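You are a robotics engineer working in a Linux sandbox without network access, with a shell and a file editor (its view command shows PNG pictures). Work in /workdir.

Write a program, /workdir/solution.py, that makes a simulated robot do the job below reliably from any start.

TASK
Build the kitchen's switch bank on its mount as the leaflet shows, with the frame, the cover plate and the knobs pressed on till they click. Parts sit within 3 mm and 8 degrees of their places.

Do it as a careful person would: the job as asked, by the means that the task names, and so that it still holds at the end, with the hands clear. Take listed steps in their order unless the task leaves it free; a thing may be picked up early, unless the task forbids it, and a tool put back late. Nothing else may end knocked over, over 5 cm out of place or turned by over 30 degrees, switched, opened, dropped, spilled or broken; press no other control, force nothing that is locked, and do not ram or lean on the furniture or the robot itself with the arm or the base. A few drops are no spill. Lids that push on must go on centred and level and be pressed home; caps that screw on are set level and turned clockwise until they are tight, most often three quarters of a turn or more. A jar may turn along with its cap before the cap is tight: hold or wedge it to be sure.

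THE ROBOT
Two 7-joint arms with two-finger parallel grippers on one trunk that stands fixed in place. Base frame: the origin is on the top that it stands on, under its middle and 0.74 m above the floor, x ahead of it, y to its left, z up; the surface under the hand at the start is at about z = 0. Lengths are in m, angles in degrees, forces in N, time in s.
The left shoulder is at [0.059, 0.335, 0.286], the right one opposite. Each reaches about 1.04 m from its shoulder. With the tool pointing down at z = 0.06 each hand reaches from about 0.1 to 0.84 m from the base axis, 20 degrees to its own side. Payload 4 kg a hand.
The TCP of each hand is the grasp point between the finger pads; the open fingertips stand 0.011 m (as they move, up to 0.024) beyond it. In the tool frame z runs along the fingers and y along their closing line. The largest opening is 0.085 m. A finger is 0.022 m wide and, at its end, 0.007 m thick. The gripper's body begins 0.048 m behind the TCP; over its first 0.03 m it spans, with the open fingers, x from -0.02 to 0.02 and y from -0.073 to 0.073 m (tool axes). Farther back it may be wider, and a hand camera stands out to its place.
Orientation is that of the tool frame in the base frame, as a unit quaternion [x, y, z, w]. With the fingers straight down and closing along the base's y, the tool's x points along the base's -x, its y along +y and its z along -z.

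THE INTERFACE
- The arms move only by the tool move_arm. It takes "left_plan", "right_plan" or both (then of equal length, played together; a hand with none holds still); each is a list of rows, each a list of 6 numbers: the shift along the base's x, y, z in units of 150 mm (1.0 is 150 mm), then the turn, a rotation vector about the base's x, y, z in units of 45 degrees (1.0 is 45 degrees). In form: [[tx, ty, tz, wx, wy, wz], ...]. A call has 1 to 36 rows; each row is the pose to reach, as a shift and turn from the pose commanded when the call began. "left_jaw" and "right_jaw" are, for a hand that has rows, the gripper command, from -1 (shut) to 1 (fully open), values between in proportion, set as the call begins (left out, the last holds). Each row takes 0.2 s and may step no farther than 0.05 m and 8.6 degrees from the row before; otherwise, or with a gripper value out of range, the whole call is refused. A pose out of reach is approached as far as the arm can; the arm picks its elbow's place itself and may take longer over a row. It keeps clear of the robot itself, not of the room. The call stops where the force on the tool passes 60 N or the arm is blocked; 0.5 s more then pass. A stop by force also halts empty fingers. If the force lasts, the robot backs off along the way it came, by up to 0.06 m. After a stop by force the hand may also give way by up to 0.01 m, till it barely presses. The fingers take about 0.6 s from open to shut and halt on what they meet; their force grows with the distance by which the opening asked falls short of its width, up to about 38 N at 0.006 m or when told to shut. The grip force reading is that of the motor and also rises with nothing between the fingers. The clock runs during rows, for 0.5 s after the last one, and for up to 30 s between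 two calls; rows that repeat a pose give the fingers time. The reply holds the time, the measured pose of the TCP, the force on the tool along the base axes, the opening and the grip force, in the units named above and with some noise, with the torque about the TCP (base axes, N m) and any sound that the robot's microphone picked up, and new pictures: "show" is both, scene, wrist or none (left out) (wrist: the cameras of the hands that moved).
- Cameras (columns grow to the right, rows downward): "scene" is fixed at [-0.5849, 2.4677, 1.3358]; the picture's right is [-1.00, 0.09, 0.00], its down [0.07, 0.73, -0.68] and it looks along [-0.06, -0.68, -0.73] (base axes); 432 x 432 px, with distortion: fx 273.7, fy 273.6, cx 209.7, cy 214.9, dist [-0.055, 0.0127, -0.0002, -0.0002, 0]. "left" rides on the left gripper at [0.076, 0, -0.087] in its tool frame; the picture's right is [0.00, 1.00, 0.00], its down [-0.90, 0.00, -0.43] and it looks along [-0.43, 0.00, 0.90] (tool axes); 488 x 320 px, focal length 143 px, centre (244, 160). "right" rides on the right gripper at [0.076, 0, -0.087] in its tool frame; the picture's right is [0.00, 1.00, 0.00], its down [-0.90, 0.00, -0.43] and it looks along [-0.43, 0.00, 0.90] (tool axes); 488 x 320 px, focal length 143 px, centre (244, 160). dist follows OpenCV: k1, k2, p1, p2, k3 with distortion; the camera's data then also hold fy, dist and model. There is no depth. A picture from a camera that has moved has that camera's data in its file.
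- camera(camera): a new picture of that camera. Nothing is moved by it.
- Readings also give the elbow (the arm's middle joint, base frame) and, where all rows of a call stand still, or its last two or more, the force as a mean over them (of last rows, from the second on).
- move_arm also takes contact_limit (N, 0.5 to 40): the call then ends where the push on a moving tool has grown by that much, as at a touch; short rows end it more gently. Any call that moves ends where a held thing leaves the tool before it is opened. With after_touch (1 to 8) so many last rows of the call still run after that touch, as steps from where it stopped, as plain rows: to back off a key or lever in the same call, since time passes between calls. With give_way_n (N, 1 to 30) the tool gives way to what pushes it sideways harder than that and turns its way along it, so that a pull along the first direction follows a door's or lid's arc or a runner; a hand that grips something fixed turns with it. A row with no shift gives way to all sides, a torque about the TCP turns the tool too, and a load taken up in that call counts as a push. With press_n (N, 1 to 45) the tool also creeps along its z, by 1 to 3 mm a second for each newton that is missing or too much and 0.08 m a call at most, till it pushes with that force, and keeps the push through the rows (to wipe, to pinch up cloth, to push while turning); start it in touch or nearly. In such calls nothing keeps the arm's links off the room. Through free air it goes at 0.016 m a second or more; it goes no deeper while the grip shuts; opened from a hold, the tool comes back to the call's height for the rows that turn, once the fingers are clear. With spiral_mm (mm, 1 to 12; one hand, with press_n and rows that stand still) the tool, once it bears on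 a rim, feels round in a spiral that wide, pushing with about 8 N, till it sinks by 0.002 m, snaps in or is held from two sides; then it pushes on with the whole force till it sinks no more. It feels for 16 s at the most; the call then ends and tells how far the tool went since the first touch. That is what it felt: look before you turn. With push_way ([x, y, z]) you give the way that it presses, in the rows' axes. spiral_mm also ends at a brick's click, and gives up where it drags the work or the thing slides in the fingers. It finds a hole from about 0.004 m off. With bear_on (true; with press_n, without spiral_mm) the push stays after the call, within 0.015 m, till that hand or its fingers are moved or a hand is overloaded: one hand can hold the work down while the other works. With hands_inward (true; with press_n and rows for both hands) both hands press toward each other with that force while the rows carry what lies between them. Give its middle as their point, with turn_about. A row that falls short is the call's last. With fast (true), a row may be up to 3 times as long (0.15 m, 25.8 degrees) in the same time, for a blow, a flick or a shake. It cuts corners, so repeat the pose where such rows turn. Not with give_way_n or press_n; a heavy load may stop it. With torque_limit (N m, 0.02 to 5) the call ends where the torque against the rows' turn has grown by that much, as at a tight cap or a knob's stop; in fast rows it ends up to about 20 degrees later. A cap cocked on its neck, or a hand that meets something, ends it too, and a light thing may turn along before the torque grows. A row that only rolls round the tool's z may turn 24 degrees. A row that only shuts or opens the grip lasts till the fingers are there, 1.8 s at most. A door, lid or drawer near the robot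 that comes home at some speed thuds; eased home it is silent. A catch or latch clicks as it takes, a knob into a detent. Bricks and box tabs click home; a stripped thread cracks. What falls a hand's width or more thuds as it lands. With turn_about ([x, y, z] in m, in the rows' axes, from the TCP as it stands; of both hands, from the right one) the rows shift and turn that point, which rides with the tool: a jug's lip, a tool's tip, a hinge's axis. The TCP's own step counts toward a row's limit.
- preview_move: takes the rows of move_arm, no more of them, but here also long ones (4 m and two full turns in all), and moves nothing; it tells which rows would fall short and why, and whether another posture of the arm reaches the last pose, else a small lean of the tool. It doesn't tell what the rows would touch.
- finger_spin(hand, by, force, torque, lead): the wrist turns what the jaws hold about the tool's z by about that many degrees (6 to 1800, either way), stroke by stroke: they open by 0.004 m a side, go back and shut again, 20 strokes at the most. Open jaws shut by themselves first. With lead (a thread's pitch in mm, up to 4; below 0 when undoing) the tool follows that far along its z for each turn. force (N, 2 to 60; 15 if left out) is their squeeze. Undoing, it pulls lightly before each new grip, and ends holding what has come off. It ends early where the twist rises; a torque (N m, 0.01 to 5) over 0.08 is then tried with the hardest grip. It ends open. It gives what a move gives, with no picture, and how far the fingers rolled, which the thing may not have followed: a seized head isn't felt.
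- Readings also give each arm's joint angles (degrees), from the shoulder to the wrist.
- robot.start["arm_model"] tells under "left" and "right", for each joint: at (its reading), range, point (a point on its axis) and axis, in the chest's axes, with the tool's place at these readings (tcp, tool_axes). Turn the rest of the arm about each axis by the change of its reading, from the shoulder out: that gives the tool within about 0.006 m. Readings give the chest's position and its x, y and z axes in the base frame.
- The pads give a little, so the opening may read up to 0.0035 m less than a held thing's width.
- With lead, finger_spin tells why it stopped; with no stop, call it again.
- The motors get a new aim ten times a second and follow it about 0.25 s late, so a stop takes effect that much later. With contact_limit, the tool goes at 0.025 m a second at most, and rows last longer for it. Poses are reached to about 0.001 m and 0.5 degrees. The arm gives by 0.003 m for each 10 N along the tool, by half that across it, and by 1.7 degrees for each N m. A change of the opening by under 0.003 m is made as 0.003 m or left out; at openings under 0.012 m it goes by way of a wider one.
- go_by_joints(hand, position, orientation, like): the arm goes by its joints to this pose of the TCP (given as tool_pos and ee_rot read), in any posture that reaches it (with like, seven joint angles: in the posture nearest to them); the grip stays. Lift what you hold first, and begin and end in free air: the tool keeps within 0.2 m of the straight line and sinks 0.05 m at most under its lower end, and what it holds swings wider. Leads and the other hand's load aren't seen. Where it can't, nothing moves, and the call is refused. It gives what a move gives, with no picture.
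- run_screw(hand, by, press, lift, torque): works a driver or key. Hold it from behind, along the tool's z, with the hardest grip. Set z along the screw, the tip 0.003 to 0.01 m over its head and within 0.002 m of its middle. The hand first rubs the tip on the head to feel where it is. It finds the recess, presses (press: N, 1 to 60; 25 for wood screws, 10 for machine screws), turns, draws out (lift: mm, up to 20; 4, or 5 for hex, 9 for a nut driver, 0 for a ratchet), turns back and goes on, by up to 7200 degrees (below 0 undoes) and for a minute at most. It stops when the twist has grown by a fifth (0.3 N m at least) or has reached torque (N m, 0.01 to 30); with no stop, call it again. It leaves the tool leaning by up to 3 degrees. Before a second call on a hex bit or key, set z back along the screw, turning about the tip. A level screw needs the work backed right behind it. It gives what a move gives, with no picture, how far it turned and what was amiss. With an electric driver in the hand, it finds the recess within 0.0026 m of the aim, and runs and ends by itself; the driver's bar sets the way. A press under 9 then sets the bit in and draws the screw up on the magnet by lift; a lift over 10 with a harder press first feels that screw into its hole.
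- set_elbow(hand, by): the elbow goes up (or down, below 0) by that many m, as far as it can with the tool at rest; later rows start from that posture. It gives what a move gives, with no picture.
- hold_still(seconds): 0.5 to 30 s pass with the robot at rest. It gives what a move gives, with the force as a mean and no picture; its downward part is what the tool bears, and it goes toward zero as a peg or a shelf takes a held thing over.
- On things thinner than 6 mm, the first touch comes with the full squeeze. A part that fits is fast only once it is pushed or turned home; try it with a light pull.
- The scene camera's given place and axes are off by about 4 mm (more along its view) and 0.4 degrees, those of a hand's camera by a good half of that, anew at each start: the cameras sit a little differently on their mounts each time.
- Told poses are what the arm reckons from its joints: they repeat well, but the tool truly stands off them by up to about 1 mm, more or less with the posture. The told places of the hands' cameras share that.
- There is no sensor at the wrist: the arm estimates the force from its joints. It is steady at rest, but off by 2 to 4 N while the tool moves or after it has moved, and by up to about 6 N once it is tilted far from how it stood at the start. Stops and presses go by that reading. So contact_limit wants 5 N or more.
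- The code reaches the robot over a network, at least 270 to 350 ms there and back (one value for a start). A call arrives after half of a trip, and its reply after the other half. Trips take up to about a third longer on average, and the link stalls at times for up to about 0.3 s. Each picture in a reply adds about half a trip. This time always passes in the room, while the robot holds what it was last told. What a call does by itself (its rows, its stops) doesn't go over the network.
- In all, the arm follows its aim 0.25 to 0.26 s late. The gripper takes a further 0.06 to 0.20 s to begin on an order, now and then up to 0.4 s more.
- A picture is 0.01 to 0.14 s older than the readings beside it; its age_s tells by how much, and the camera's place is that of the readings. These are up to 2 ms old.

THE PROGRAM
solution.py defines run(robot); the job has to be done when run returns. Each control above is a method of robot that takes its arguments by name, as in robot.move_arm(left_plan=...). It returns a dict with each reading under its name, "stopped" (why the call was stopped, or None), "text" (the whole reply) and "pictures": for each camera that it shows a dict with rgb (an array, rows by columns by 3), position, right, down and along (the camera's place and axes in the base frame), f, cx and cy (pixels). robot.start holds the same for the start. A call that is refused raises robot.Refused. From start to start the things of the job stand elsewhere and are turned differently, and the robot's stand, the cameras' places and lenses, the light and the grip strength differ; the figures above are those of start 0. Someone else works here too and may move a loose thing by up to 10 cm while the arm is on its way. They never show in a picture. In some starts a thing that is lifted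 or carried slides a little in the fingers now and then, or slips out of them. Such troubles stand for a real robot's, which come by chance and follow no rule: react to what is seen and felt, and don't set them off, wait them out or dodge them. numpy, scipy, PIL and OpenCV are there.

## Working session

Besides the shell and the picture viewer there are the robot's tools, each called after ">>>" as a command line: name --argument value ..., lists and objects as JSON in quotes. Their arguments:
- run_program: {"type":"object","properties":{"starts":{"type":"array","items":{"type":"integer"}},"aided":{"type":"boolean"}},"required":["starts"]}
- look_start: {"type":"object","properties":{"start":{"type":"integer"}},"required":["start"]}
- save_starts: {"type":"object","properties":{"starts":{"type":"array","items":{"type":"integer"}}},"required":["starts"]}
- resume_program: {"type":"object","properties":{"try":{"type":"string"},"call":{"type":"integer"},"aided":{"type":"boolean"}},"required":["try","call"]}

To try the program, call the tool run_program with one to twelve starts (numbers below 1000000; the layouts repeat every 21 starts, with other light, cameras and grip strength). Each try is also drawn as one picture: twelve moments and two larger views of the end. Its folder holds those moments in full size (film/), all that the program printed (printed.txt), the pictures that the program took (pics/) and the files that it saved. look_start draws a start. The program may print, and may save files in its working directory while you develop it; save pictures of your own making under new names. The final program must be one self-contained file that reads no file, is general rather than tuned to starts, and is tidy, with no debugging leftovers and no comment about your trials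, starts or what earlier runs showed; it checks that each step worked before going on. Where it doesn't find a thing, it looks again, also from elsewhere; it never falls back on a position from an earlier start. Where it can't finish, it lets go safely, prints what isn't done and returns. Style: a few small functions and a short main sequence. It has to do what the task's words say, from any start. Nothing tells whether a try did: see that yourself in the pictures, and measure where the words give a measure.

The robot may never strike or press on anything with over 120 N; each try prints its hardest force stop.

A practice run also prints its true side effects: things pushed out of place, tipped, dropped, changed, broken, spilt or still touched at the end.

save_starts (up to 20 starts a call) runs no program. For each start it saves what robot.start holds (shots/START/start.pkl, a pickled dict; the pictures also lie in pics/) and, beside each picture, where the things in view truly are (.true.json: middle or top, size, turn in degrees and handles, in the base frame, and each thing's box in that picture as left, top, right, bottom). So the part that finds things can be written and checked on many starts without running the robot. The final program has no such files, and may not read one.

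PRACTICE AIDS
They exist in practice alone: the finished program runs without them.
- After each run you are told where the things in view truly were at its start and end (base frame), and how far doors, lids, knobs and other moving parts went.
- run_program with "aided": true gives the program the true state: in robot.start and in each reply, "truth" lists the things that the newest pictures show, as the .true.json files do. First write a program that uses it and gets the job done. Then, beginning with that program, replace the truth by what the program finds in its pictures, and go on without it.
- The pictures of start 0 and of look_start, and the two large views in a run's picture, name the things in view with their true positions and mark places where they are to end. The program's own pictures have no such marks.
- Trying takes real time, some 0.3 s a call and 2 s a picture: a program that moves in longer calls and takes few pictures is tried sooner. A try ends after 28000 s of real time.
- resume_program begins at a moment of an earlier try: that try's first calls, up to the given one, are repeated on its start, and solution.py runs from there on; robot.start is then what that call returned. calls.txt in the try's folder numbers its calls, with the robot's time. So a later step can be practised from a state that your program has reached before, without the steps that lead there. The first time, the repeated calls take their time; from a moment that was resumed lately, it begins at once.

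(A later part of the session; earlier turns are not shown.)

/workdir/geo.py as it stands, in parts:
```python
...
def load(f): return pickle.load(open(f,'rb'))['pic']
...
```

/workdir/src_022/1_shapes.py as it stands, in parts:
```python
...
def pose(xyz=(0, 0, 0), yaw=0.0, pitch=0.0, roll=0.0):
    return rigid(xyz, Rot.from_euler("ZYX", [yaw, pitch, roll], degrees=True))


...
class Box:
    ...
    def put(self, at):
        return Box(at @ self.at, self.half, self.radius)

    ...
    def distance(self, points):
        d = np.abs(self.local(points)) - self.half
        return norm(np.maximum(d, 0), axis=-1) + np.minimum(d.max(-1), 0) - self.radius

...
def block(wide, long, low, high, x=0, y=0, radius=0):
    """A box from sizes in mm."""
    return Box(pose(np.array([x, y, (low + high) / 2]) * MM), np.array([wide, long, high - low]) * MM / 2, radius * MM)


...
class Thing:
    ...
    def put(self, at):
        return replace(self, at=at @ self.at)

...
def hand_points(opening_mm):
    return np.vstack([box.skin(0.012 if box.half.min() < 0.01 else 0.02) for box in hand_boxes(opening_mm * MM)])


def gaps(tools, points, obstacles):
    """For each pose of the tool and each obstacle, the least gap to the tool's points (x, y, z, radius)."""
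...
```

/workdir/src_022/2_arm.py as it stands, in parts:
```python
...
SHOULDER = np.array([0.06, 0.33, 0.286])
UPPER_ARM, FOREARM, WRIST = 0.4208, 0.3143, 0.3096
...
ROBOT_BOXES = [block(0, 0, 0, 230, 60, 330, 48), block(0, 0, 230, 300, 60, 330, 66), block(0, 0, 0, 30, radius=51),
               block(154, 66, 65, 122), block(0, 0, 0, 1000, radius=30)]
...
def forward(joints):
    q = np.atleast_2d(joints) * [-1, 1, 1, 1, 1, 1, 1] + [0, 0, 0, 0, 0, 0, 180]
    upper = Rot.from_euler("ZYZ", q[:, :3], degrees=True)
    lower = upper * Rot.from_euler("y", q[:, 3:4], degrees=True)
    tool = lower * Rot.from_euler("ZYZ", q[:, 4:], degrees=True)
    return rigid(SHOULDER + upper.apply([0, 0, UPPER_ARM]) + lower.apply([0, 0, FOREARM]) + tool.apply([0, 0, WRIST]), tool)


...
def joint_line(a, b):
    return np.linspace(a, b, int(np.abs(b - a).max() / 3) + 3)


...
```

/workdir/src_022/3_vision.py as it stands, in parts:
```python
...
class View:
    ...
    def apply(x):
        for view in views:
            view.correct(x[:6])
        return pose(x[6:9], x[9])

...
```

```bash
cd /workdir; cat src/7_work.py; cat dev.py; cat mk.sh; cat exp_drop2.py
```

```text
# ---------------------------------------------------------------- handling the parts

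DROP = 6.5 * MM
AWKWARD = 17
ATTEMPTS = 20


def approach(bench, grasp, stand):
    """Go over a loose thing and look at it again; gives the tool's pose for the grasp."""
    hand = bench.hand
    bench.tried.append(stand.tool)
    bench.handled.append(stand.thing)
    hand.grip(grasp.opening)
    bench.go(stand.lift @ stand.tool, stand.joints)
    if stand.thing.kind in LUMPS:
        return stand.tool
    seen, score = locate([hand.look()], stand.thing, bench.blockers(stand.thing), (12, 12), 6)
    D('hover', six(inv(stand.thing.footing) @ seen.footing), score, truth(hand, seen))
    if score < (0.1 if seen.kind == "knob" else 0.15) or apart(seen.footing, stand.thing.footing) > 4 * MM:
        raise Trouble("it is no longer where it was")
    return seen.at @ inv(stand.thing.at) @ stand.tool


def take(bench, grasp, stand):
    """Grip a loose thing, see how it sits in the fingers, and lift it."""
    hand, thing = bench.hand, stand.thing
    D('==', thing.kind, thing.rest, six(thing.footing), 'width', grasp.width, 'lean', np.degrees(np.arcsin(stand.tool[2, 0])), 'cost', stand.cost)
    tool = approach(bench, grasp, stand)
    try:
        arrived = hand.feel(stand.lift @ tool, tool, limit=8)
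        say(hand, 'down', tool)
        if not arrived:
            raise Trouble("the fingers did not get round it")
        hand.grip(0)
        say(hand, 'shut', tool)
        if hand.opening < THINNEST or grasp.square and abs(hand.opening - grasp.width) > 3 * MM:
            raise Trouble("the fingers did not get hold of it")
        held = replace(thing, at=hand.at @ pose((inv(hand.at) @ tool)[:3, 3] * (1, 0, 1)) @ inv(grasp.tool))
        if grasp.square:
            held, share = refit([hand.look()], held, (2, 0.2, 0.05, 0.05, 0.05, 0.1), bench.blockers(thing),
                                pivot=pose(hand.at[:3, 3], yaw_of(hand.at)))
            D('held0', six(grasp.tool @ inv(hand.at) @ held.at), share)
            if share < 0.35 and thing.long:
                raise Trouble("it sits wrongly in the fingers")
        load = held.put(inv(hand.at))
        if not hand.feel(raised(tool, 0.01), limit=8):
            raise Trouble("it is stuck")
    except Trouble:
        let_go(hand, grasp, stand)
        raise
    bench.loose.remove(thing)
    hand.load = load
    hand.feel(stand.lift @ tool, limit=20)
    hand.check_load()


def let_go(hand, grasp, stand):
    hand.grip(max(grasp.width + PLAY, hand.opening + 4 * MM))
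    hand.load = None
    hand.move(stand.lift @ hand.aim)


def set_down(bench, grasp, stand):
    bench.go(stand.lift @ stand.tool)
    bench.hand.feel(raised(stand.tool, -0.025 if stand.thing.kind in LUMPS else -1 * MM), limit=6)
    say(bench.hand, 'set down', stand.tool)
    let_go(bench.hand, grasp, stand)


def put_aside(bench, carry):
    """Lay a held small part on an open place, and a long one where it came from."""
    thing = carry.take.thing
    places = [] if thing.long or not bench.hand.load else sum(bench.free_places(thing, thing.rest)[:3], [])
    options = [stand for place in places for stand in stands(place, carry.grasp, bench.obstacles(), bench.hand.joints, [0])]
    for stand in sorted(options, key=lambda stand: stand.cost)[:3] + [carry.take]:
        with suppress(Trouble):
            if bench.hand.load:
                set_down(bench, carry.grasp, stand)


def line_up(bench, grasp, stand):
    """Look at the held part and at what it goes onto; gives the tool's pose that puts it in its place."""
    hand, place = bench.hand, stand.tool @ inv(grasp.tool)
    view = hand.look()
    hand.check_load()
    held = hand.load.put(hand.at)
    if held.kind in LONG_PARTS:
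        held, share = refit([view], held, (0.3, 0.2, 4, 0.1, 1.5, 0.1), reaches=(6, 4, 3, 2, 1.5, 1.5),
                            pivot=pose(hand.at[:3, 3] + 0.015 * hand.at[:3, 2], yaw_of(hand.at)))
        D('held', six(inv(hand.load.put(hand.at).at) @ held.at), share)
    marks = [thing for thing in bench.built if thing.kind in ("mount", "frame", "cover")]
    shift, share = fit([view], marks, (2, 2, 0.3, 0.1, 0.1, 0.5), boxes_of([held] + [thing for thing in bench.built if thing not in marks]), place)
    D('ref', six(inv(place) @ shift @ place), share, truth(hand, held))
    if share > 0.5:
        place = pose((*(shift @ place)[:2, 3], place[2, 3]), yaw_of(shift @ place))
    return place @ inv(held.at) @ hand.at


def press_home(hand, grasp, tool):
    """Press the held part onto its seat, and if the fingers only slide on it, press on its top; tells whether it clicked."""
    clicks, above = hand.clicks, raised(tool, np.ptp(hand.load.put(tool).corners[:, 2]) + 3 * MM)
    hand.move(hand.at, rest=10, press_n=30, push_way=DOWN)
    say(hand, 'press', tool)
    hand.check_load()
    if hand.clicks == clicks and hand.at[2, 3] < tool[2, 3] + 2 * MM:
        hand.grip(grasp.opening)
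        hand.move(above)
        hand.grip(grasp.width - 12 * MM)
        hand.feel(tool, limit=6)
        hand.move(hand.at, rest=10, press_n=38, push_way=DOWN)
        say(hand, 'press top', tool)
        hand.move(above)
        hand.grip(grasp.opening)
        if hand.clicks == clicks:
            hand.feel(tool, limit=8)
            hand.grip(0)
    return hand.clicks > clicks


def seat(bench, grasp, stand):
    """Lower the held part onto its seat, feeling round for it if it lands early; all but the modules are pressed till they click."""
    hand, module = bench.hand, stand.thing.kind in MODULES
    bench.go(stand.lift @ stand.tool)
    hand.feel(raised(line_up(bench, grasp, stand), 0.028 if module else 0.018), limit=10)
    tool, clicks = line_up(bench, grasp, stand), hand.clicks
    hand.move(raised(tool, hand.at[2, 3] - tool[2, 3]), rest=1)
    hand.move(tool, contact_limit=6)
    say(hand, 'insert', tool)
    if hand.at[2, 3] > tool[2, 3] + 3.5 * MM:
        hand.move(hand.at, rest=10, press_n=10, push_way=DOWN, spiral_mm=4)
        say(hand, 'spiral', tool)
    hand.check_load()
    if not (hand.at[2, 3] < tool[2, 3] + 9 * MM if module else hand.clicks > clicks or press_home(hand, grasp, tool)):
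        hand.check_load()
        if stand.thing.kind == "frame" and hand.at[2, 3] < tool[2, 3] + 1 * MM:
            bench.frame_rest = "head down"
        hand.move(raised(hand.at, HOVER + tool[2, 3] - hand.at[2, 3]))
        raise Trouble("it did not go onto its seat")
    let_go(hand, grasp, stand)


def in_place(bench, goal, views):
    """Whether the pictures show this module in its place."""
    blockers = boxes_of(bench.built)
    seen, score = search(views, goal, [span(4, 1), span(4, 1), span(14, 1), [0], [0], [0]], blockers)
    D('placed', six(inv(goal.at) @ seen.at), score, search(views, goal, [[0]] * 6, blockers)[1], truth(bench.hand, goal))
    return score > 0.25 and apart(seen.at, goal.at) < 7 * MM


def drag(bench, thing):
    """Draw a part that the fingers can't get round into the open, with the fingertips on its top."""
    hand, obstacles, shifts, slack = bench.hand, bench.obstacles(thing), [], 0.015 if thing.kind in LUMPS else 0.003
    for yaw, length in product(range(0, 360, 20), (0.025, 0.045, 0.07)):
        shift = pose(pose(yaw=yaw)[:3, 0] * length)
        way = np.linspace(thing.corners, moved(shift, thing.corners), 7) * (1, 1, 0) + (0, 0, 4 * MM)
        room = depth_in([box for box in obstacles if box is not TABLE], way).min(1)
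        if room[1:].min() > min(room[0], 2 * MM) and room[-1] > 2 * MM:
            shifts.append((min(room[-1], 0.03) + 0.3 * min(norm((way[-1].mean(0) - SHOULDER)[:2]), 0.25), shift))
    touches = [(grasp.cost + stand.cost + bench.bad_luck(stand), stand) for grasp in pushes(thing)
               for stand in stands(thing, grasp, obstacles, hand.joints, turns=[0])]
    for (_, shift), (_, stand) in product(sorted(shifts, key=lambda pair: -pair[0]), sorted(touches, key=lambda pair: pair[0])[:12]):
        ends = [shift @ stand.tool, stand.lift @ shift @ stand.tool]
        if all(len(postures(end)[0]) for end in ends) and gaps(ends, hand_points(0), obstacles).min() > 2 * MM:
            D('== drag', thing.kind, six(thing.footing), shift[:2, 3], 'lean', np.degrees(np.arcsin(stand.tool[2, 0])), yaw_of(stand.tool))
            bench.tried.append(stand.tool)
            bench.handled.append(thing)
            hand.grip(0)
            bench.go(stand.lift @ stand.tool, stand.joints)
            hand.feel(raised(stand.tool, -slack), limit=6)
            say(hand, 'touch', stand.tool)
            if hand.reply["stopped"] and apart(hand.at, stand.tool) < slack + 1 * MM:
                hand.move(shift @ hand.at, step=0.003, press_n=8, push_way=DOWN)
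                say(hand, 'dragged', stand.tool)
            hand.move(stand.lift @ hand.at)
            return True
    return False


def turn_over(bench, grasp, stand, tools):
    """Swing a long part end over end."""
    take(bench, grasp, stand)
    for tool in tools:
        arrived = bench.hand.feel(tool, limit=20)
        say(bench.hand, 'swing', tool)
        bench.hand.check_load()
        if not arrived:
            break
    let_go(bench.hand, grasp, stand)
    bench.frame_rest = "upright"


def staging(bench, thing, grasps, rest, onward):
    """A way of setting a part to rest at an open place; onward keeps those of the places that serve the next step. Or None."""
    costs = {grasp: grasp.cost + stand.cost + bench.bad_luck(stand)
             for grasp in grasps for stand in stands(thing, grasp, bench.obstacles(thing), bench.hand.joints)[:1]}
    for worse, places in product((12, np.inf), bench.free_places(thing, rest) if costs else ()):
        carry = choose(bench, [thing], onward(places), [grasp for grasp, cost in costs.items() if cost < min(costs.values()) + worse])
        if carry:
            D('stage', rest, six(carry.leave.thing.footing), 'lean', np.degrees(np.arcsin(carry.leave.tool[2, 0])))
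            return carry
    return None


def way_up(bench, thing):
    """A way of turning an upset small part a quarter turn toward upright, or else of moving a part to where it can be turned. Or None."""
    obstacles, near = bench.obstacles(thing), bench.hand.joints

    def turnable(places):
        return [place for place in places if thing.kind in LUMPS or (
            swings(place, obstacles, near) if thing.long else any(stands(place, grasp, obstacles, near) for grasp in turning_grasps(thing.kind)))]

    step = (("flat" if thing.kind == "knob" else "edgeways"), turnable) if thing.rest == "head down" else ("upright", list)
    turn = thing.kind in (*MODULES, "knob") and staging(bench, thing, turning_grasps(thing.kind), *step)
    return turn or staging(bench, thing, loose_grasps(thing.kind, thing.rest), thing.rest, turnable)


def way_in(bench, things, place):
    """A way of carrying one of the parts to its place, or where that is awkward, to an open place from where it is easy. Or None."""
    def handy(places):
        onward = choose(bench, places[:4], [place], firm_grasps(place.kind))
        return [onward.take.thing] if onward and onward.cost < AWKWARD else []

    ways = [choose(bench, things, [place], firm_grasps(place.kind))]
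    if not ways[0] or ways[0].cost > AWKWARD:
        ways += islice(filter(None, (staging(bench, thing, loose_grasps(thing.kind, "upright"), "upright", handy) for thing in things)), 1)
    return min(filter(None, ways), key=lambda way: way.cost, default=None)


def next_things(bench, goal):
    """The loose things to choose from: first a dropped part, which may be in the way, unless that has been tried often."""
    upset = sorted((thing for thing in bench.loose if thing.upset), key=lambda thing: bench.tries_at(thing) + 2 * (thing.kind == "lump"))
    ready = [thing for thing in bench.loose if thing.kind == goal.kind and not thing.upset]
    return ready if ready and (not upset or bench.tries_at(upset[0]) > 3) else upset[:1]


def try_part(bench, goal, things):
    """Fit a part and tell that it is seated, or else only bring one nearer to where and how it can be taken for that."""
    if not things:
        raise Trouble("it was not found")
    place, upset = goal.put(pose((0, 0, DROP * (goal.kind in MODULES)))), things[0].upset
    for swing in swings(things[0], bench.obstacles(things[0]), bench.hand.joints) if upset and things[0].kind in LONG_PARTS else ():
        if bench.bad_luck(swing[1]) < 20:
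            turn_over(bench, *swing)
            return False
    carry = way_up(bench, things[0]) if upset else way_in(bench, things, place)
    doubtful = not carry or (bench.tries_at(things[0]) % 3 == 2 if upset else goal.kind == "knob" and carry.cost > AWKWARD)
    if doubtful and drag(bench, things[0]):
        return False
    if not carry:
        bench.tried.append(things[0].at)
        raise Trouble("it can't be reached")
    take(bench, carry.grasp, carry.take)
    try:
        HOOK(bench, carry)
        (seat if carry.leave.thing is place else set_down)(bench, carry.grasp, carry.leave)
    except Trouble:
        bench.tried.append(carry.leave.tool)
        put_aside(bench, carry)
        raise
    return carry.leave.thing is place


def fit_part(bench, goal):
    """Get one part into its place, looking over the bench again after every mishap or move."""
    bench.tried, bench.handled = [], []
    for attempt in range(ATTEMPTS):
        seated, things = False, next_things(bench, goal)
        try:
            seated = try_part(bench, goal, things)
        except Trouble as why:
            print(f"{goal.kind}: {why}")
            D('TROUBLE', why)
        close = bench.look_again(bench.close_views)
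        if seated and (goal.kind not in MODULES or in_place(bench, goal, close)):
            bench.close_views = close
            return
        wide = bench.look_again(bench.wide_views)
        others = bench.look_wide(pose(yaw=137 * attempt)[:2, 0] * 0.05) if not things or attempt % 4 == 3 else []
        D('STOCK')
        if bench.take_stock(close + wide + others):
            bench.close_views, bench.wide_views = close, wide
    raise Trouble(f"the {goal.kind} could not be fitted")


def run(robot):
    bench = Bench(Hand(robot))
    park_right_arm(robot)
    try:
        bench.first_survey()
        while bench.todo:
            fit_part(bench, bench.todo[0])
            bench.built.append(bench.todo.pop(0))
        print("The switch bank is built.")
    except Trouble as why:
        print(f"Not finished: {why}. Still to be fitted: {', '.join(goal.kind for goal in bench.todo) or 'everything'}.")
    bench.look_again(bench.wide_views[:1])

_run = run
def run(robot):
    import pickle, time, traceback, sys
    log = [('start', {}, robot.start)]
    class Spy:
        start = robot.start
        Refused = robot.Refused
        def __getattr__(s, name):
            def call(**kw):
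                try:
                    r = getattr(robot, name)(**kw)
                except robot.Refused as e:
                    log.append((name, kw, {'refused': str(e)})); D('REFUSED', name, e); raise
                log.append((name, kw, r)); _N[0] += 1
                return r
            return call
    t0 = time.time()
    try:
        _run(Spy())
    finally:
        pickle.dump(log, open('log.pkl', 'wb'))
        D('real time', round(time.time() - t0))
        open('dev.txt', 'w').write('\n'.join(_L) + '\n')
_L = []; _N = [0]
def D(*a):
    with np.printoptions(precision=2, suppress=True, linewidth=200):
        _L.append('[%d] ' % _N[0] + ' '.join(str(round(x, 4)) if isinstance(x, float) else str(x) for x in a))
SPIRAL = {}
def OFF(goal): return np.eye(4)
_KIND={'dimmer module':'dimmer','white switch':'white','red switch':'red','orange indicator':'orange','grid frame':'frame','cover plate':'cover','dimmer knob':'knob'}
def six(T): return np.r_[T[:3,3]*1e3, turn_of(T).as_rotvec(degrees=True)]
def say(hand, what, tool=None):
    r=hand.reply
    D(what, 'tcp', np.array(r['left_tool_pos'])*1e3, 'F', r['left_ft_force'], 'w', r['left_grip_width'], '' if tool is None else 'off %s' % np.round((hand.at[:3,3]-tool[:3,3])*1e3,1), (r['stopped'] or '')[:160].replace('stopped in row','row').replace('the force on the tool changed by as much as','F'), r.get('heard',''))
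def truth(hand, thing):
    return [(u['centre'],u['yaw'],u['tilt']) for u in hand.reply.get('truth',[]) if u['name'] in _KIND and norm(np.array(u['centre'][:2])-thing.footing[:2,3])<.013] or ''
def HOOK(bench, carry): pass
def SC(*a): pass
#!/bin/sh
cd /workdir; cat src/*.py dev.py "$@" > solution.py; python -m py_compile solution.py

_dice = []
def HOOK(bench, carry):
    """practice only: drop some parts on purpose"""
    hand = bench.hand
    if not _dice: _dice.append(np.random.default_rng(int(abs(bench.loose[0].at[1, 3]) * 1e5) + SEED)); _dice.append(set())
    dice, done = _dice
    goal = bench.todo[0]
    if carry.leave.thing.at[2, 3] < 0.03 or goal in done or goal.kind not in DROP_KINDS: return
    done.add(goal)
    if dice.random() > (0.4 if goal.kind in MODULES else 0.7): return
    a, b = hand.at, carry.leave.lift @ carry.leave.tool
    share = dice.choice([0.0, 0.0, 0.2, 0.8, 1.0])
    if share > 0.5: bench.go(pose(np.r_[(a - b)[:2, 3] * (1 - share) + dice.normal(0, 0.01, 2), 0.005]) @ b)
    elif share: bench.go(pose(np.r_[(b - a)[:2, 3] * share, 0.06 * share]) @ a)
    tip = Rot.from_rotvec(np.r_[dice.normal(0, 14, 2), 0] * (0.15 if goal.kind in ('frame', 'cover') else 1), degrees=True)
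    hand.move(rigid(hand.at[:3, 3] + (0, 0, 0.004), tip * turn_of(hand.at)))
    hand.move(pose(np.r_[dice.normal(0, 0.01, 2), 0.005]) @ hand.at, step=0.01, opening=carry.grasp.opening + 0.01)
    hand.load = None
    hand.move(raised(hand.at, 0.04))
    D('DROP', goal.kind, share, six(hand.at)[:3])
    raise Trouble('dropped for practice')
SEED = 7
DROP_KINDS = MODULES + ('knob',)
```

```bash
cd /workdir; ls | tr '\n' ' ' | cut -c1-1500; echo; for f in t_ref*.py; do echo "## $f"; cat $f | cut -c1-200 | head -40; done; cat lib.py | head -70
```

```text
NOTES.md __pycache__ base.py calls.py det.pk dev.py devfit.py ed.py exp_build.py exp_cover.py exp_drop.py exp_drop2.py exp_first.py exp_long.py exp_long2.py exp_look.py exp_off.py exp_survey.py exp_top.py geo.py k1.py lib.py long_im.pk m1.pk m1.py m2.py mk.sh mont.py pics pics.py pk.py rec.pk rec_res.pk ref.pk ref2.pk refs.py remarks.py rep.py runs sheet.py shots slips.py soft.pk solution.py src src_013 src_015 src_018 src_022 st.py st2.py start0 strip.py t_44.py t_c.py t_col.py t_det.py t_diff.py t_held.py t_long.py t_plan.py t_plan2.py t_rec.py t_rec2.py t_rec_data.py t_ref.py t_ref3.py t_ref4.py t_ref_data.py t_soft.py t_soft2.py t_soft_data.py t_sw.py t_top.py t_turn.py t_up.py t_ways.py t_ways2.py t_x.py tl.py truth.py v ways.pk 

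## t_ref.py
from lib import *
data=pickle.load(open('ref.pk','rb')); seen=set(); rows=[]
def links(line):
    q=line*[-1,1,1,1,1,1,1]; up=Rot.from_euler('ZYZ',q[:,:3],degrees=True); lo=up*Rot.from_euler('y',q[:,3:4],degrees=True)
    e=SHOULDER+up.apply([0,0,UPPER_ARM]); w=e+lo.apply([0,0,FOREARM]); return e,w
for run,n,a,b,ref,w,got,st in data:
    key=(tuple((a/4).round()),tuple((b/4).round()),ref)
    if key in seen: continue
    seen.add(key); line=joint_line(a,b); T=forward(line); e,wr=links(line)
    g=gaps(T,hand_points(round(w*1e3)),ROBOT_BOXES+[TABLE]).min(0)
    s=np.linspace(0,1,12)[:,None,None]
    arm=np.concatenate([SHOULDER+s*(e-SHOULDER),e+s*(wr-e)]); mast=norm(arm[...,:2],axis=-1).min()
    dev=0 if ref else np.abs(got-b).max()
    rows.append((ref,min(g[:2]),min(g[2:5]),g[5],mast,dev,np.abs(b-a).max(),run,n,a,b))
pickle.dump(rows,open('ref2.pk','wb'))
A=np.array([r[1:7] for r in rows if not r[0]],float); R=[r for r in rows if r[0]]
print(len(A),len(R)); print('accepted percentiles base, mast-hand, table, arm-mast'); print(np.percentile(A[:,:4],[0,.2,1,3,10],axis=0)*1e3); print('dev',np.percentile(A[:,4],[50,90,99,100]))
B=np.array([r[1:7] for r in R],float)
print('arm-mast of refused',np.sort(B[:,3]*1e3).round()[::4])
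rest=[r for r in R if r[4]>.085]; print(len(rest))
for r in rest[::max(1,len(rest)//36)]: print(r[7][4:],r[8],(np.array(r[1:5])*1e3).round(),r[9].round().astype(int),r[10].round().astype(int))
## t_ref3.py
from lib import *
data=pickle.load(open('ref.pk','rb'))
def links(line):
    q=np.atleast_2d(line)*[-1,1,1,1,1,1,1]; up=Rot.from_euler('ZYZ',q[:,:3],degrees=True); lo=up*Rot.from_euler('y',q[:,3:4],degrees=True)
    e=SHOULDER+up.apply([0,0,UPPER_ARM]); w=e+lo.apply([0,0,FOREARM]); return e,w
ok=[d for d in data if not d[4]]; Q=np.array([d[6] for d in ok]); e,w=links(Q); s=np.linspace(0,1,30)[:,None,None]
up=norm((SHOULDER+s*(e-SHOULDER))[...,:2],axis=-1).min(0); fo=norm((e+s*(w-e))[...,:2],axis=-1).min(0)
print('upper',np.unique((up*1e3).round())[:12]); print('fore',np.unique((fo*1e3).round())[:16])
print('wrist y min',np.unique((w[:,1]*1e3).round())[:10])
T=forward(Q); g=np.array([gaps([t],hand_points(round(d[5]*1e3)),ROBOT_BOXES)[0] for t,d in zip(T,ok)])
print('hand-base',np.unique((g[:,:2].min(1)*1e3).round())[:10],'hand-mast',np.unique((g[:,2:].min(1)*1e3).round())[:10])
dev=np.array([np.abs(d[6]-d[3]).max() for d in ok])
for i in np.argsort(-dev)[:14]: print(ok[i][0][4:],ok[i][1],ok[i][2].round().astype(int),ok[i][3].round().astype(int),ok[i][6].round().astype(int),(ok[i][7] or '')[:50])
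rows=pickle.load(open('ref2.pk','rb'))
print([(r[7][4:],r[8],int(r[9][0]),int(r[10][0])) for r in rows if not r[0] and r[4]<.07][::9])
## t_ref4.py
from lib import *
data=pickle.load(open('ref.pk','rb'))
def links(line):
    q=np.atleast_2d(line)*[-1,1,1,1,1,1,1]; up=Rot.from_euler('ZYZ',q[:,:3],degrees=True); lo=up*Rot.from_euler('y',q[:,3:4],degrees=True)
    e=SHOULDER+up.apply([0,0,UPPER_ARM]); w=e+lo.apply([0,0,FOREARM]); return e,w
def pts(Q):
    e,w=links(Q); s=np.linspace(0,1,30)[:,None,None]; t=forward(Q)[:,:3,3]
    return np.concatenate([SHOULDER+s*(e-SHOULDER),e+s*(w-e),w+s*(t-w)*.6])
ok=[d for d in data if not d[4]]; P=pts(np.array([d[6] for d in ok])); r=norm(P[...,:2],axis=-1)
for z in np.arange(.1,.8,.05):
    m=(P[...,2]>z)&(P[...,2]<z+.05); print(round(z,2),np.unique((r[m]*1e3).round())[:6])
seen=set()
for d in data:
    if d[4]:
        P=pts(joint_line(d[2],d[3])).reshape(-1,3); r=norm(P[:,:2],axis=1); k=(d[0],d[1])
        if r.min()<.07 and k not in seen: seen.add(k); seen.add((k,round(P[r<.07,2].min(),2)))
print(sorted(float(x[1]) for x in seen if isinstance(x[0],tuple)))
import json
p=json.load(open('start0/pics/000_scene.json')); im=cv2.imread('runs/023_start0/film/'+sorted(__import__('os').listdir('runs/023_start0/film'))[0]); print(im.shape)
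cv2.imwrite('v/a.png',cv2.resize(cv2.imread('shots/0/pics/000_scene.png')[60:330,180:432],None,fx=3,fy=3,interpolation=cv2.INTER_CUBIC))
## t_ref_data.py
from lib import *
out=[]
for d in sorted(glob.glob('runs/02*/log.pkl')+glob.glob('runs/015*/log.pkl')):
    run=d.split('/')[1]; n=0
    for name,kw,r in getlog(run):
        if name=='go_by_joints': out.append((run,n,q,np.array(kw['like']),'refused' in r,w,None if 'refused' in r else np.array(r['left_joint angles']),r.get('stopped')))
        if 'refused' not in r: n+=1; q=np.array(r['left_joint angles']); w=r['left_grip_width']
pickle.dump(out,open('ref.pk','wb')); print(len(out),sum(o[4] for o in out))
import glob,pickle,numpy as np,cv2
np.set_printoptions(precision=2,suppress=True,linewidth=200)
exec(compile(''.join(open(f).read() for f in sorted(glob.glob('/workdir/src/*.py'))),'sol','exec'))
def D(*a): print(*a)
def six(T): return np.r_[T[:3,3]*1e3, turn_of(T).as_rotvec(degrees=True)]
def getlog(run): return pickle.load(open(glob.glob(f'/workdir/runs/{run}/log.pkl')[0],'rb'))
def mkview(r,k=np.zeros(6),earlier=None):
    from types import SimpleNamespace as N
    return View(N(reply=r,at=rigid(r['left_tool_pos'],Rot.from_quat(r['left_ee_rot'])),joints=np.array(r['left_joint angles']),opening=r['left_grip_width'],camera_error=k),earlier)
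def views_of(log,k=np.zeros(6)):
    return [mkview(r,k) for n,kw,r in log[1:] if 'left' in (r.get('pictures') or {})]
def show(v,things=(),sc=2,crop=None,blockers=(),gamma=1):
    im=cv2.resize((255*(v.rgb[:,:,::-1]/255)**gamma).astype(np.uint8),None,fx=sc,fy=sc,interpolation=cv2.INTER_CUBIC)
    for t in things:
        e=v.outline([t],blockers)
        for u in (v.project(e[:,:3])+.5)*sc-.5: cv2.circle(im,(int(round(u[0])),int(round(u[1]))),0 if sc<4 else 1,(0,0,255),-1)
    return im if crop is None else im[crop[1]*sc:crop[3]*sc,crop[0]*sc:crop[2]*sc]
def tile(ims,cols,out='/workdir/v/a.png'):
    H=max(i.shape[0] for i in ims);W=max(i.shape[1] for i in ims)
    M=np.zeros(((len(ims)+cols-1)//cols*H,cols*W,3),np.uint8)
    for k,i in enumerate(ims):
        r,c=divmod(k,cols);M[r*H:r*H+i.shape[0],c*W:c*W+i.shape[1]]=i if i.ndim==3 else i[...,None]
    cv2.imwrite(out,M)
def survey_log(s): return pickle.load(open(f"/workdir/runs/{7 if s<10 else 8:03d}_start{s}/log.pkl","rb"))
KIND={'dimmer module':'dimmer','white switch':'white','red switch':'red','orange indicator':'orange','grid frame':'frame','cover plate':'cover','dimmer knob':'knob'}
def truth_items(r):
    t=r.get('truth'); 
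    if t is None: return []
    if isinstance(t,dict): t=[x for v in t.values() for x in (v['things'] if isinstance(v,dict) else v)]
    return t
def all_truth(log):
    T={}
    for n,kw,r in log:
        for t in truth_items(r): T[(t['name'],tuple(t['centre']))]=t
    return list(T.values())
import re
def cal_of(run):
    m=re.search(r'cal \[(.*?)\]',open(f'/workdir/runs/{run}/dev.txt').read()); return np.array(m[1].split(),float)*1e-3
def view_at(run,n):
    """the view returned by call number n (as in dev.txt)"""
    log=[e for e in getlog(run) if 'refused' not in e[2]]
    return mkview(log[n][2],cal_of(run))
def marks(run,word): return [int(l[1:l.index(']')]) for l in open(f'/workdir/runs/{run}/dev.txt') if l.split()[1:2]==[word]]
def nlog(run): return [e for e in getlog(run) if 'refused' not in e[2]]
def views_after(log,n,count,k):
    out=[]
    for e in log[n+1:]:
        if 'left' in (e[2].get('pictures') or {}): out.append((mkview(e[2],k),e[2]))
        if len(out)==count: break
    return out
def mount_of(run):
    m=re.search(r'cal \[.*?\] \[(.*?)\]',open(f'/workdir/runs/{run}/dev.txt').read()); v=np.array(m[1].split(),float); return pose(v[:3]*1e-3,v[5])
def parts_in(replies):
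    T={}
    for r in replies:
        for t in truth_items(r):
            if t['name'] in KIND and not any(u['name']==t['name'] and norm(np.subtract(u['centre'],t['centre']))<.004 for u in T.values()): T[(t['name'],tuple(t['centre']))]=t
    return list(T.values())
def crop_at(v,pt,r=30,sc=4,things=()):
    u=v.project(np.array([pt],float))[0].round().astype(int); u=np.clip(u,(r,r),(488-r,320-r))
    return show(v,things,sc=sc,crop=(u[0]-r,u[1]-r,u[0]+r,u[1]+r))
SCS=[]
def SC(*a): SCS.append(a)
import json
def pic_numbers(run): return sorted(int(re.search(r'(\d+)_left',f)[1]) for f in glob.glob(f'/workdir/runs/{run}/pics/*_left.png'))
def pic_view(run,n,k=np.zeros(6),earlier=None,opening=.085):
    f=f'/workdir/runs/{run}/pics/{n:03d}_left'; p=json.load(open(f+'.json')); p['rgb']=cv2.imread(f+'.png')[:,:,::-1].copy()
    cam=rigid(p['position'],Rot.from_matrix(np.c_[p['right'],p['down'],p['along']]))
    tool=cam@inv(rigid(CAMERA,Rot.from_matrix(np.c_[[0,1,0],[-.9,0,-.43],[-.43,0,.9]])))
    return mkview({'pictures':{'left':p},'left_tool_pos':tool[:3,3],'left_ee_rot':turn_of(tool).as_quat(),'left_joint angles':[0]*7,'left_grip_width':opening},k,earlier)
```

```bash
cd /workdir; cat > t_ref5.py <<'E'
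from lib import *
data=pickle.load(open('ref.pk','rb')); seen=set(); rows=[]
def links(line):
    q=np.atleast_2d(line)*[-1,1,1,1,1,1,1]; up=Rot.from_euler('ZYZ',q[:,:3],degrees=True); lo=up*Rot.from_euler('y',q[:,3:4],degrees=True)
    e=SHOULDER+up.apply([0,0,UPPER_ARM]); w=e+lo.apply([0,0,FOREARM]); return e,w
mast=block(0,0,0,800,radius=0).put(pose((0,0,.1),pitch=-17))
s=np.linspace(0,1,14)[:,None,None]
for run,n,a,b,ref,w,got,st in data:
    key=(tuple((a/6).round()),tuple((b/6).round()),ref)
    if key in seen: continue
    seen.add(key); line=joint_line(a,b); T=forward(line); e,wr=links(line)
    g=gaps(T,hand_points(round(w*1e3)),ROBOT_BOXES[:4]+[mast]).min(0)
    rows.append((ref,min(g[:2]),min(g[2:4]),g[4],mast.distance(SHOULDER+s*(e-SHOULDER)).min(),mast.distance(e+s*(wr-e)).min(),wr[:,1].min(),np.abs(b-a).max(),line[:,0].max(),run,n,a,b))
A=np.array([r[1:9] for r in rows if not r[0]],float); R=[r for r in rows if r[0]]; B=np.array([r[1:9] for r in R],float)
print(len(A),len(R)); print('base, foot, hand-mast, upper-mast, fore-mast, wrist y'); print(np.percentile(A[:,:6],[0,.2,1,3,10],axis=0)*1e3); print(np.percentile(A[:,7],[90,97,99,100]))
print('fore-mast of refused',np.sort(B[:,4]*1e3).round()[::6])
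rest=[r for r in R if r[5]>.09 and r[4]>.09 and r[3]>.04 and r[6]>-.2]; print(len(rest))
for r in rest[::max(1,len(rest)//30)]: print(r[9][4:],r[10],(np.array(r[1:7])*1e3).round(),r[11].round().astype(int),r[12].round().astype(int))
E
OMP_NUM_THREADS=1 timeout 500 python t_ref5.py | cut -c1-220
```

```text
6265 283
base, foot, hand-mast, upper-mast, fore-mast, wrist y
[[  -8.15    6.04   -4.12   46.95    0.61 -297.64]
 [   1.35   13.39    9.43   92.11    4.45 -271.25]
 [   7.18   20.92   39.2   131.42   59.47 -229.28]
 [  20.25   36.68   50.    200.47  128.09  -95.56]
 [  37.16   50.     50.    287.32  259.78   38.63]]
[ 79.95 136.8  145.67 166.04]
fore-mast of refused [  0.   1.   2.   2.   3.   4.   5.   5.   5.   6.   6.   6.   6.   7.   7.   8.   8.   8.   9.   9.   9.   9.  10.  10.  10.  10.  11.  11.  11.  12.  21.  24.  28.  35.  38.  42.  50.  55.  61.
 140. 171. 227. 240. 290. 387. 486. 591. 691.]
31
start14 377 [  0. 168. 252. 348. 383. 124.] [ -5  42 -68 130  43  61 144] [ 10  41 -11 133  14  57   3]
start14 379 [  7.  50.  50. 348. 481. 362.] [  26   38   52  132  -11   63 -139] [  26   45   45  137  -16   50 -138]
start14 415 [  6.  50.  50. 348. 479. 361.] [  27   38   53  132  -11   62 -139] [  26   45   45  137  -16   50 -138]
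start14 525 [  6.  50.  50. 348. 486. 360.] [  27   41   50  136  -13   54 -137] [  26   45   45  137  -16   50 -138]
start14 707 [ -0. 171. 254. 348. 387. 130.] [ -6  42 -68 130  43  61 145] [  9  41 -11 133  14  57   3]
start7 315 [ 50.  50.  50. 348. 597. 531.] [ -12   40   48  138   21   35 -133] [-64  35   0 121  46  56  27]
start7 316 [ 50.  50.  50. 348. 571. 529.] [  -9   34   53  138   22   40 -131] [-65  37   0 124  50  52  22]
start7 1003 [  7.  37. 110. 328. 183.  10.] [ 47  46 -44 130  26  54 141] [-66  46 -29 132  18  59 147]
start7 1039 [  5.  50.  50. 348. 650. 603.] [ -30   46   46  132  -22   67 -145] [ -33   49   42  133  -23   61 -145]
start7 1074 [  1.  30.  93. 323. 165.   9.] [ 50  47 -45 130  25  53 138] [-85  42 -31 135  15  54 136]
start7 1107 [  1.  36. 110. 328. 183.  11.] [ 47  46 -44 130  26  54 141] [-58  47 -43 136  29  60 146]
start7 1140 [  9.  31.  97. 325. 169.  10.] [ 49  46 -45 130  26  53 139] [-82  62 -34 122  18  73 138]
start7 1173 [  6.  32. 103. 326. 176.  10.] [ 48  46 -44 130  26  54 140] [-73  50 -41 132  24  62 136]
start7 1209 [  6.  50.  50. 348. 691. 667.] [ -41   60   48  124  -26   80 -141] [ -43   63   46  125  -27   75 -140]
start7 1246 [  5.  50.  50. 348. 614. 630.] [ -54   32   38  127  -14   75 -146] [ -60   44   29  134  -21   58 -140]
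start7 1281 [  1.  31.  98. 325. 171.  10.] [ 49  46 -45 130  26  53 139] [-85  42 -31 135  15  54 136]
start11 610 [ 50.  50.  50. 348. 538. 462.] [  15   46   64  137   25   29 -124] [-41  33   0 105  20  66  29]
start11 611 [ 50.  50.  50. 348. 512. 459.] [  20   41   70  136   26   34 -120] [-40  36   0 106  20  64  27]
start11 612 [105.  50.  50. 347. 448. 435.] [  33   33   82  139   30   42 -119] [-39  37   0 110  22  60  24]
start11 1492 [ 50.  50.  50. 348. 486. 317.] [  4  33   1 142  82  39   8] [   5   43   30  118   30   49 -139]
start11 1922 [ 85.  28.  97. 348. 337.  43.] [ 23  52 -41 122   8  59 140] [ 22  35   0 140 -64  47  -5]
start12 640 [ 50.  50.  50. 326. 387. 134.] [  8  41   0 110  31  62  22] [  51   40   32  115   26   55 -136]
start12 1431 [  50.   50.   93.  167.   96. -200.] [ 69  40 -62  82  49  85  86] [100  41 -28  61  25  94  20]
start4 946 [  4. 100. 151. 314. 362. 193.] [  57   41   46  128  -37   94 -162] [  17   59   35  138  -40   67 -146]
start4 1411 [ 47.  50.  50. 348. 553. 597.] [-107   31    2  137  -20   51   -4] [-135   49  -27  106  -20   62  140]
start6 1354 [  3.  50.  50. 348. 591. 543.] [ -12   38   53  129  -12   73 -148] [ -15   49   41  134  -23   59 -144]
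start6 1414 [  4.  50.  50. 348. 636. 630.] [ -74   50   56  124  -19   82 -139] [ -59   57   50  135  -33   71 -139]
start6 1492 [  3.  50.  50. 348. 664. 628.] [ -30   51   57  129  -26   82 -142] [ -34   57   50  131  -30   72 -139]
start6 1780 [  5.  50.  50. 345. 490. 306.] [  28   48   41  127   -5   70 -146] [  31   57   36  130  -11   60 -146]
start9 271 [ 50.  27. 104. 140. 140. -12.] [ 101   48   57  118  -26   82 -149] [ 44  27  22 138 -66  58 -15]
start9 272 [ 50.  23.  98. 140. 140. -12.] [ 103   45   60  117  -25   86 -150] [ 44  32  19 138 -68  55  -8]
```

```bash
cd /workdir; cat tl.py; cat ed.py; grep -l "== drag" runs/*/dev.txt | tr '\n' ' '; echo; for r in 021_start46 023_start4 015_start4; do echo "# $r"; grep -A6 "== drag knob" runs/$r/dev.txt | grep -v "^--" | cut -c1-190 | head -16; done
```

```text
"""timeline of a dev run: python tl.py RUN a b [extra keys]"""
import sys,re
run,a,b=sys.argv[1],int(sys.argv[2]),int(sys.argv[3]); keys='==|TROUBLE|DROP|found|examine|stage|REFUSED'+''.join('|'+k for k in sys.argv[4:])
last=set()
for l in open(f'runs/{run}/dev.txt'):
    m=re.match(r'\[(\d+)\] ',l)
    if m and a<=int(m[1])<=b and re.match(r'\[\d+\] (%s)'%keys,l):
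        l=re.sub(r' +',' ',l.strip()).replace('/upright','')
        if '] found' in l:
            it=(l+' ').split('] found ')[1].replace('long lump','longlump').replace('head down','headdown').split()
            def key(s):
                m=re.match(r'(.*)\((-?\d+),(-?\d+)',s); return m[1],int(m[2]),int(m[3])
            new=[s for s in it if not any(key(s)[0]==k[0] and abs(key(s)[1]-k[1])+abs(key(s)[2]-k[2])<6 for k in last)]
            gone=[k for k in last if not any(key(s)[0]==k[0] and abs(key(s)[1]-k[1])+abs(key(s)[2]-k[2])<6 for s in it)]
            last={key(s) for s in it}; l=f'[{m[1]}] found +'+' '.join(new)+' -'+' '.join('%s(%d,%d)'%k for k in gone)
        print(re.sub(r'(\d\d\.\d)\d+',r'\1',l)[:200])
def edit(p,*pairs):
    s=open(p).read()
    for a,b in pairs:
        assert s.count(a)==1,(p,a[:60],s.count(a))
        s=s.replace(a,b)
    open(p,'w').write(s)
def cut(p,start,end,new):
    """replace from the text start up to (not including) the text end"""
    s=open(p).read(); assert s.count(start)==1,(p,start,s.count(start))
    i=s.index(start); j=len(s) if end is None else s.index(end,i)
    open(p,'w').write(s[:i]+new+s[j:])
runs/011_start4/dev.txt runs/012_start4/dev.txt runs/012_start9/dev.txt runs/021_start46/dev.txt runs/022_start16/dev.txt runs/022_start19/dev.txt runs/023_start11/dev.txt runs/023_start12/dev.txt runs/023_start4/dev.txt runs/023_start6/dev.txt runs/023_start9/dev.txt 
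# 021_start46
[421] == drag knob [142.66 416.28  -0.    -0.    -0.    -0.  ] [-0.03  0.06] lean 30.0 -90.0
[426] touch tcp [137.7 419.4  40.4] F [-1.0, -0.3, 2.2] w 0.0 off [0.  0.1 0.4] row 1 (left hand): F was asked; the commanded pose now lies on the row's line, as far along as the tool got 
[427] dragged tcp [103.  477.2  26. ] F [0.2, -3.5, 8.3] w 0.0 off [-34.7  57.9 -14. ]  
[453] STOCK
[453] leaflet [1.71]
[453] cover []
[453] frame []
[466] == drag knob [135.82 423.61  -0.     0.    -0.    -0.  ] [-0.03  0.06] lean 30.0 -180.0
[471] touch tcp [138.6 423.6  40.5] F [-0.7, 0.7, 1.3] w 0.0 off [-0.2 -0.   0.5] row 1 (left hand): F was asked; the commanded pose now lies on the row's line, as far along as the tool got 
[472] dragged tcp [104.2 484.4  36.5] F [-2.3, 0.5, 0.9] w 0.0 off [-34.6  60.8  -3.5]  
[497] STOCK
[497] leaflet [1.71]
[497] cover []
[497] frame []
# 023_start4
[1225] == drag knob [142.2  414.54  -0.     0.     0.     0.  ] [-0.03  0.06] lean 30.0 -90.0
[1230] touch tcp [137.4 417.1  40.4] F [2.2, 0.4, 1.1] w 0.0 off [ 0.2 -0.5  0.4] row 1 (left hand): F was asked; the commanded pose now lies on the row's line, as far along as the tool got 
[1231] dragged tcp [102.5 476.3  26.3] F [5.3, -3.4, 4.9] w 0.0 off [-34.7  58.7 -13.7]  
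[1257] STOCK
[1257] leaflet [1.73]
[1257] cover []
[1257] frame []
[1286] == drag knob [134.6  425.04  -0.    -0.    -0.    -0.  ] [-0.03  0.06] lean 30.0 180.0
[1291] touch tcp [137.6 424.8  40.3] F [2.6, -3.5, -0.3] w 0.0 off [-0.  -0.2  0.3] row 1 (left hand): F was asked; the commanded pose now lies on the row's line, as far along as the tool go
[1292] dragged tcp [102.9 484.5  26.2] F [5.8, -5.8, 7.0] w 0.0 off [-34.7  59.5 -13.8]  
[1318] STOCK
[1318] leaflet [1.73]
[1318] cover []
[1318] frame []
[1343] == drag knob [116.   448.18  -0.     0.    -0.   129.99] [-0.01  0.07] lean 24.0 -95.0067
[1348] touch tcp [115.7 448.2  46.6] F [1.8, -1.3, 1.1] w 0.0 off [-0.3 -0.2 -0.1] row 1 (left hand): F was asked; the commanded pose now lies on the row's line, as far along as the tool got
# 015_start4
```

```bash
cd /workdir; python tl.py 021_start46 400 700 dragged | head -30; python tl.py 023_start4 1200 1700 dragged | head -50; cat t_plan2.py | head -40
```

```text
[421] == drag knob [142.6 416.2 -0. -0. -0. -0. ] [-0.03 0.06] lean 30.0 -90.0
[427] dragged tcp [103. 477.2 26. ] F [0.2, -3.5, 8.3] w 0.0 off [-34.7 57.9 -14. ]
[453] examine [135.0 425.9 10.3 ]
[466] found +leaflet(453,463,-3) knob(136,424,-0) -
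[466] stage upright [345.7 486.4 0. 0. 0. 0. ] lean 60.0
[466] == drag knob [135.8 423.6 -0. 0. -0. -0. ] [-0.03 0.06] lean 30.0 -180.0
[472] dragged tcp [104.2 484.4 36.5] F [-2.3, 0.5, 0.9] w 0.0 off [-34.6 60.8 -3.5]
[497] examine [112.7 459.4 11.5]
[505] found +knob(112,460,0) -knob(136,424)
[505] == knob upright [112.0 459.6 -0. -0. -0. 0. ] width 0.021 lean 24.0 cost 3.9042
[1225] == drag knob [142.2 414.5 -0. 0. 0. 0. ] [-0.03 0.06] lean 30.0 -90.0
[1231] dragged tcp [102.5 476.3 26.3] F [5.3, -3.4, 4.9] w 0.0 off [-34.7 58.7 -13.7]
[1257] examine [134.7 425.1 11.3]
[1270] examine [49.5 55.3 0. ]
[1274] examine [ 99.5 369.3 0. ]
[1286] found +leaflet(452,462,-2) knob(135,425,-0) -
[1286] stage upright [345.5 485.3 0. 0. 0. 135. ] lean 60.0
[1286] == drag knob [134.6 425.0 -0. -0. -0. -0. ] [-0.03 0.06] lean 30.0 180.0
[1292] dragged tcp [102.9 484.5 26.2] F [5.8, -5.8, 7.0] w 0.0 off [-34.7 59.5 -13.8]
[1318] examine [116.1 448.3 14.9]
[1327] examine [49.5 55.3 0. ]
[1332] examine [ 99.5 291.3 0. ]
[1343] found +knob/flat(116,448,130) -knob(135,425)
[1343] stage upright [ 81.5 653.3 0. 0. 0. 0. ] lean 48.0
[1343] == drag knob [116. 448.1 -0. 0. -0. 129.9] [-0.01 0.07] lean 24.0 -95.0
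[1349] dragged tcp [104.1 513.5 26.2] F [4.2, -6.0, 11.1] w 0.0 off [-11.9 65.1 -20.5]
[1375] examine [117.4 450.8 15.5]
[1384] examine [49.5 55.3 0. ]
[1389] examine [ 99.5 291.3 0. ]
[1400] found + -
[1400] stage upright [ 81.5 653.3 0. 0. 0. 45. ] lean 48.0
[1400] == knob flat [117.0 449.4 -0. -0. 0. 130.3] width 0.021 lean -39.0 cost 3.0426
[1410] REFUSED go_by_joints it found no way there; nothing moved
[1410] REFUSED go_by_joints it found no way there; nothing moved
[1410] REFUSED go_by_joints it found no way there; nothing moved
[1410] REFUSED go_by_joints it found no way there; nothing moved
[1410] REFUSED go_by_joints it found no way there; nothing moved
[1410] REFUSED go_by_joints it found no way there; nothing moved
[1410] REFUSED go_by_joints it found no way there; nothing moved
[1414] TROUBLE no clear way for the arm
[1456] examine [ 80.8 655.9 16.7]
[1467] examine [ 99.5 291.3 0. ]
[1479] examine [ -0.45 297.3 0. ]
[1495] found +knob/flat(81,654,137) -knob/flat(117,449)
[1495] stage upright [-14.4 653.3 0. 0. 0. 0. ] lean -42.0
[1495] == knob flat [ 81.0 653.5 -0. -0. 0. 137.2] width 0.021 lean 45.0 cost 4.0277
[1538] examine [-11.3 654.9 11.0]
[1548] examine [ 99.5 289.3 0. ]
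[1561] examine [ 21.5 377.3 0. ]
[1572] found +knob(-13,654,-0) -knob/flat(81,654)
[1572] == knob upright [-13.2 653.5 -0. -0. -0. -0. ] width 0.021 lean 18.0 cost 3.0195
[1575] REFUSED go_by_joints it found no way there; nothing moved
[1576] REFUSED go_by_joints it found no way there; nothing moved
[1577] REFUSED go_by_joints it found no way there; nothing moved
[1577] TROUBLE no clear way for the arm
[1579] REFUSED go_by_joints it found no way there; nothing moved
[1579] REFUSED go_by_joints it found no way there; nothing moved
[1579] REFUSED go_by_joints it found no way there; nothing moved
[1579] REFUSED go_by_joints it found no way there; nothing moved
[1579] REFUSED go_by_joints it found no way there; nothing moved
from lib import *
import lib
from t_plan import scene_of
import time,sys
class Fake:
    Refused=KeyError
    def __init__(s,r): s.start=r
for s in map(int,sys.argv[1:]):
    log,k,mount,things,_=scene_of(s); V=views_of(log,k)
    L=[t for t in all_truth(log) if t['name']=='switch leaflet'][0]
    leaf=Thing('leaflet',pose((*L['centre'][:2],0),L['yaw']+90)@pose((-.0965,0,0)))
    t0=time.time(); out=[]
    hand=Hand(Fake(log[-1][2])); B=Bench(hand); B.built=[Thing('mount',mount)]; B.loose=things
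    cl=Chart(V,mount).clutter(boxes_of(B.built+things+[leaf])+ROBOT_BOXES+[block(0, 0, 0, 10, radius=130)])
    B.fixed=ROBOT_BOXES+[TABLE,cl]+leaf.boxes
    def route(q):
        t1=time.time(); r=next(hand.routes(q,B.obstacles()+[block(3000,3000,-100,40)]),None)
        if r is None:
            out.append('NOWAY'); E=forward([hand.joints,q]); print(hand.joints,q,E[:,:3,3].ravel(),clearance(E,hand.points(),B.obstacles()+[block(3000,3000,-100,40)])*1e3,[wrist_of(e) for e in E])
        elif len(r)>2 or time.time()-t1>2: out.append(f'r{len(r)}z{forward(r)[:,2,3].max()*100:.0f}t{time.time()-t1:.0f}')
        hand.joints=q
    def take(b,c):
        g=c.grasp; out.append(f'{c.thing.kind[0]}{g.width*1e3:.0f}/{np.degrees(np.arcsin(g.tool[2,0])):.0f}:{c.cost:.0f}')
        hand.opening=g.opening; hand.load=None; route(c.take.joints); B.loose.remove(c.thing)
        hand.opening=g.width; hand.load=Thing(c.thing.kind,inv(g.tool)); route(c.leave.joints)
    def set_down(b,g,st):
        B.loose.append(Thing(hand.load.kind,st.tool@inv(g.tool))); out.append(f'@{B.loose[-1].at[:2,3]}')
    class Stop(Exception): pass
    def approach(b,t,g,st): hand.opening=0; hand.load=None; route(st.joints); raise Stop
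    lib.take,lib.set_down,lib.approach=take,set_down,approach; lib.D=lambda *a: out.append(str(a)) if 'drag' in a[0] else None
    for G in leaflet_plan(mount):
        place=raised(G.at,DROP*(G.kind in MODULES))
        for _ in range(2):
            T=[t for t in B.loose if t.kind==G.kind]; c=choose(B,T,place,firm_grasps(G.kind))
            if c: take(B,c); break
            out.append('**')
            try: bring_out(B,T,place)
            except Trouble as e: out.append('FAIL'); break
            except Stop: break
        B.built.append(G)
```

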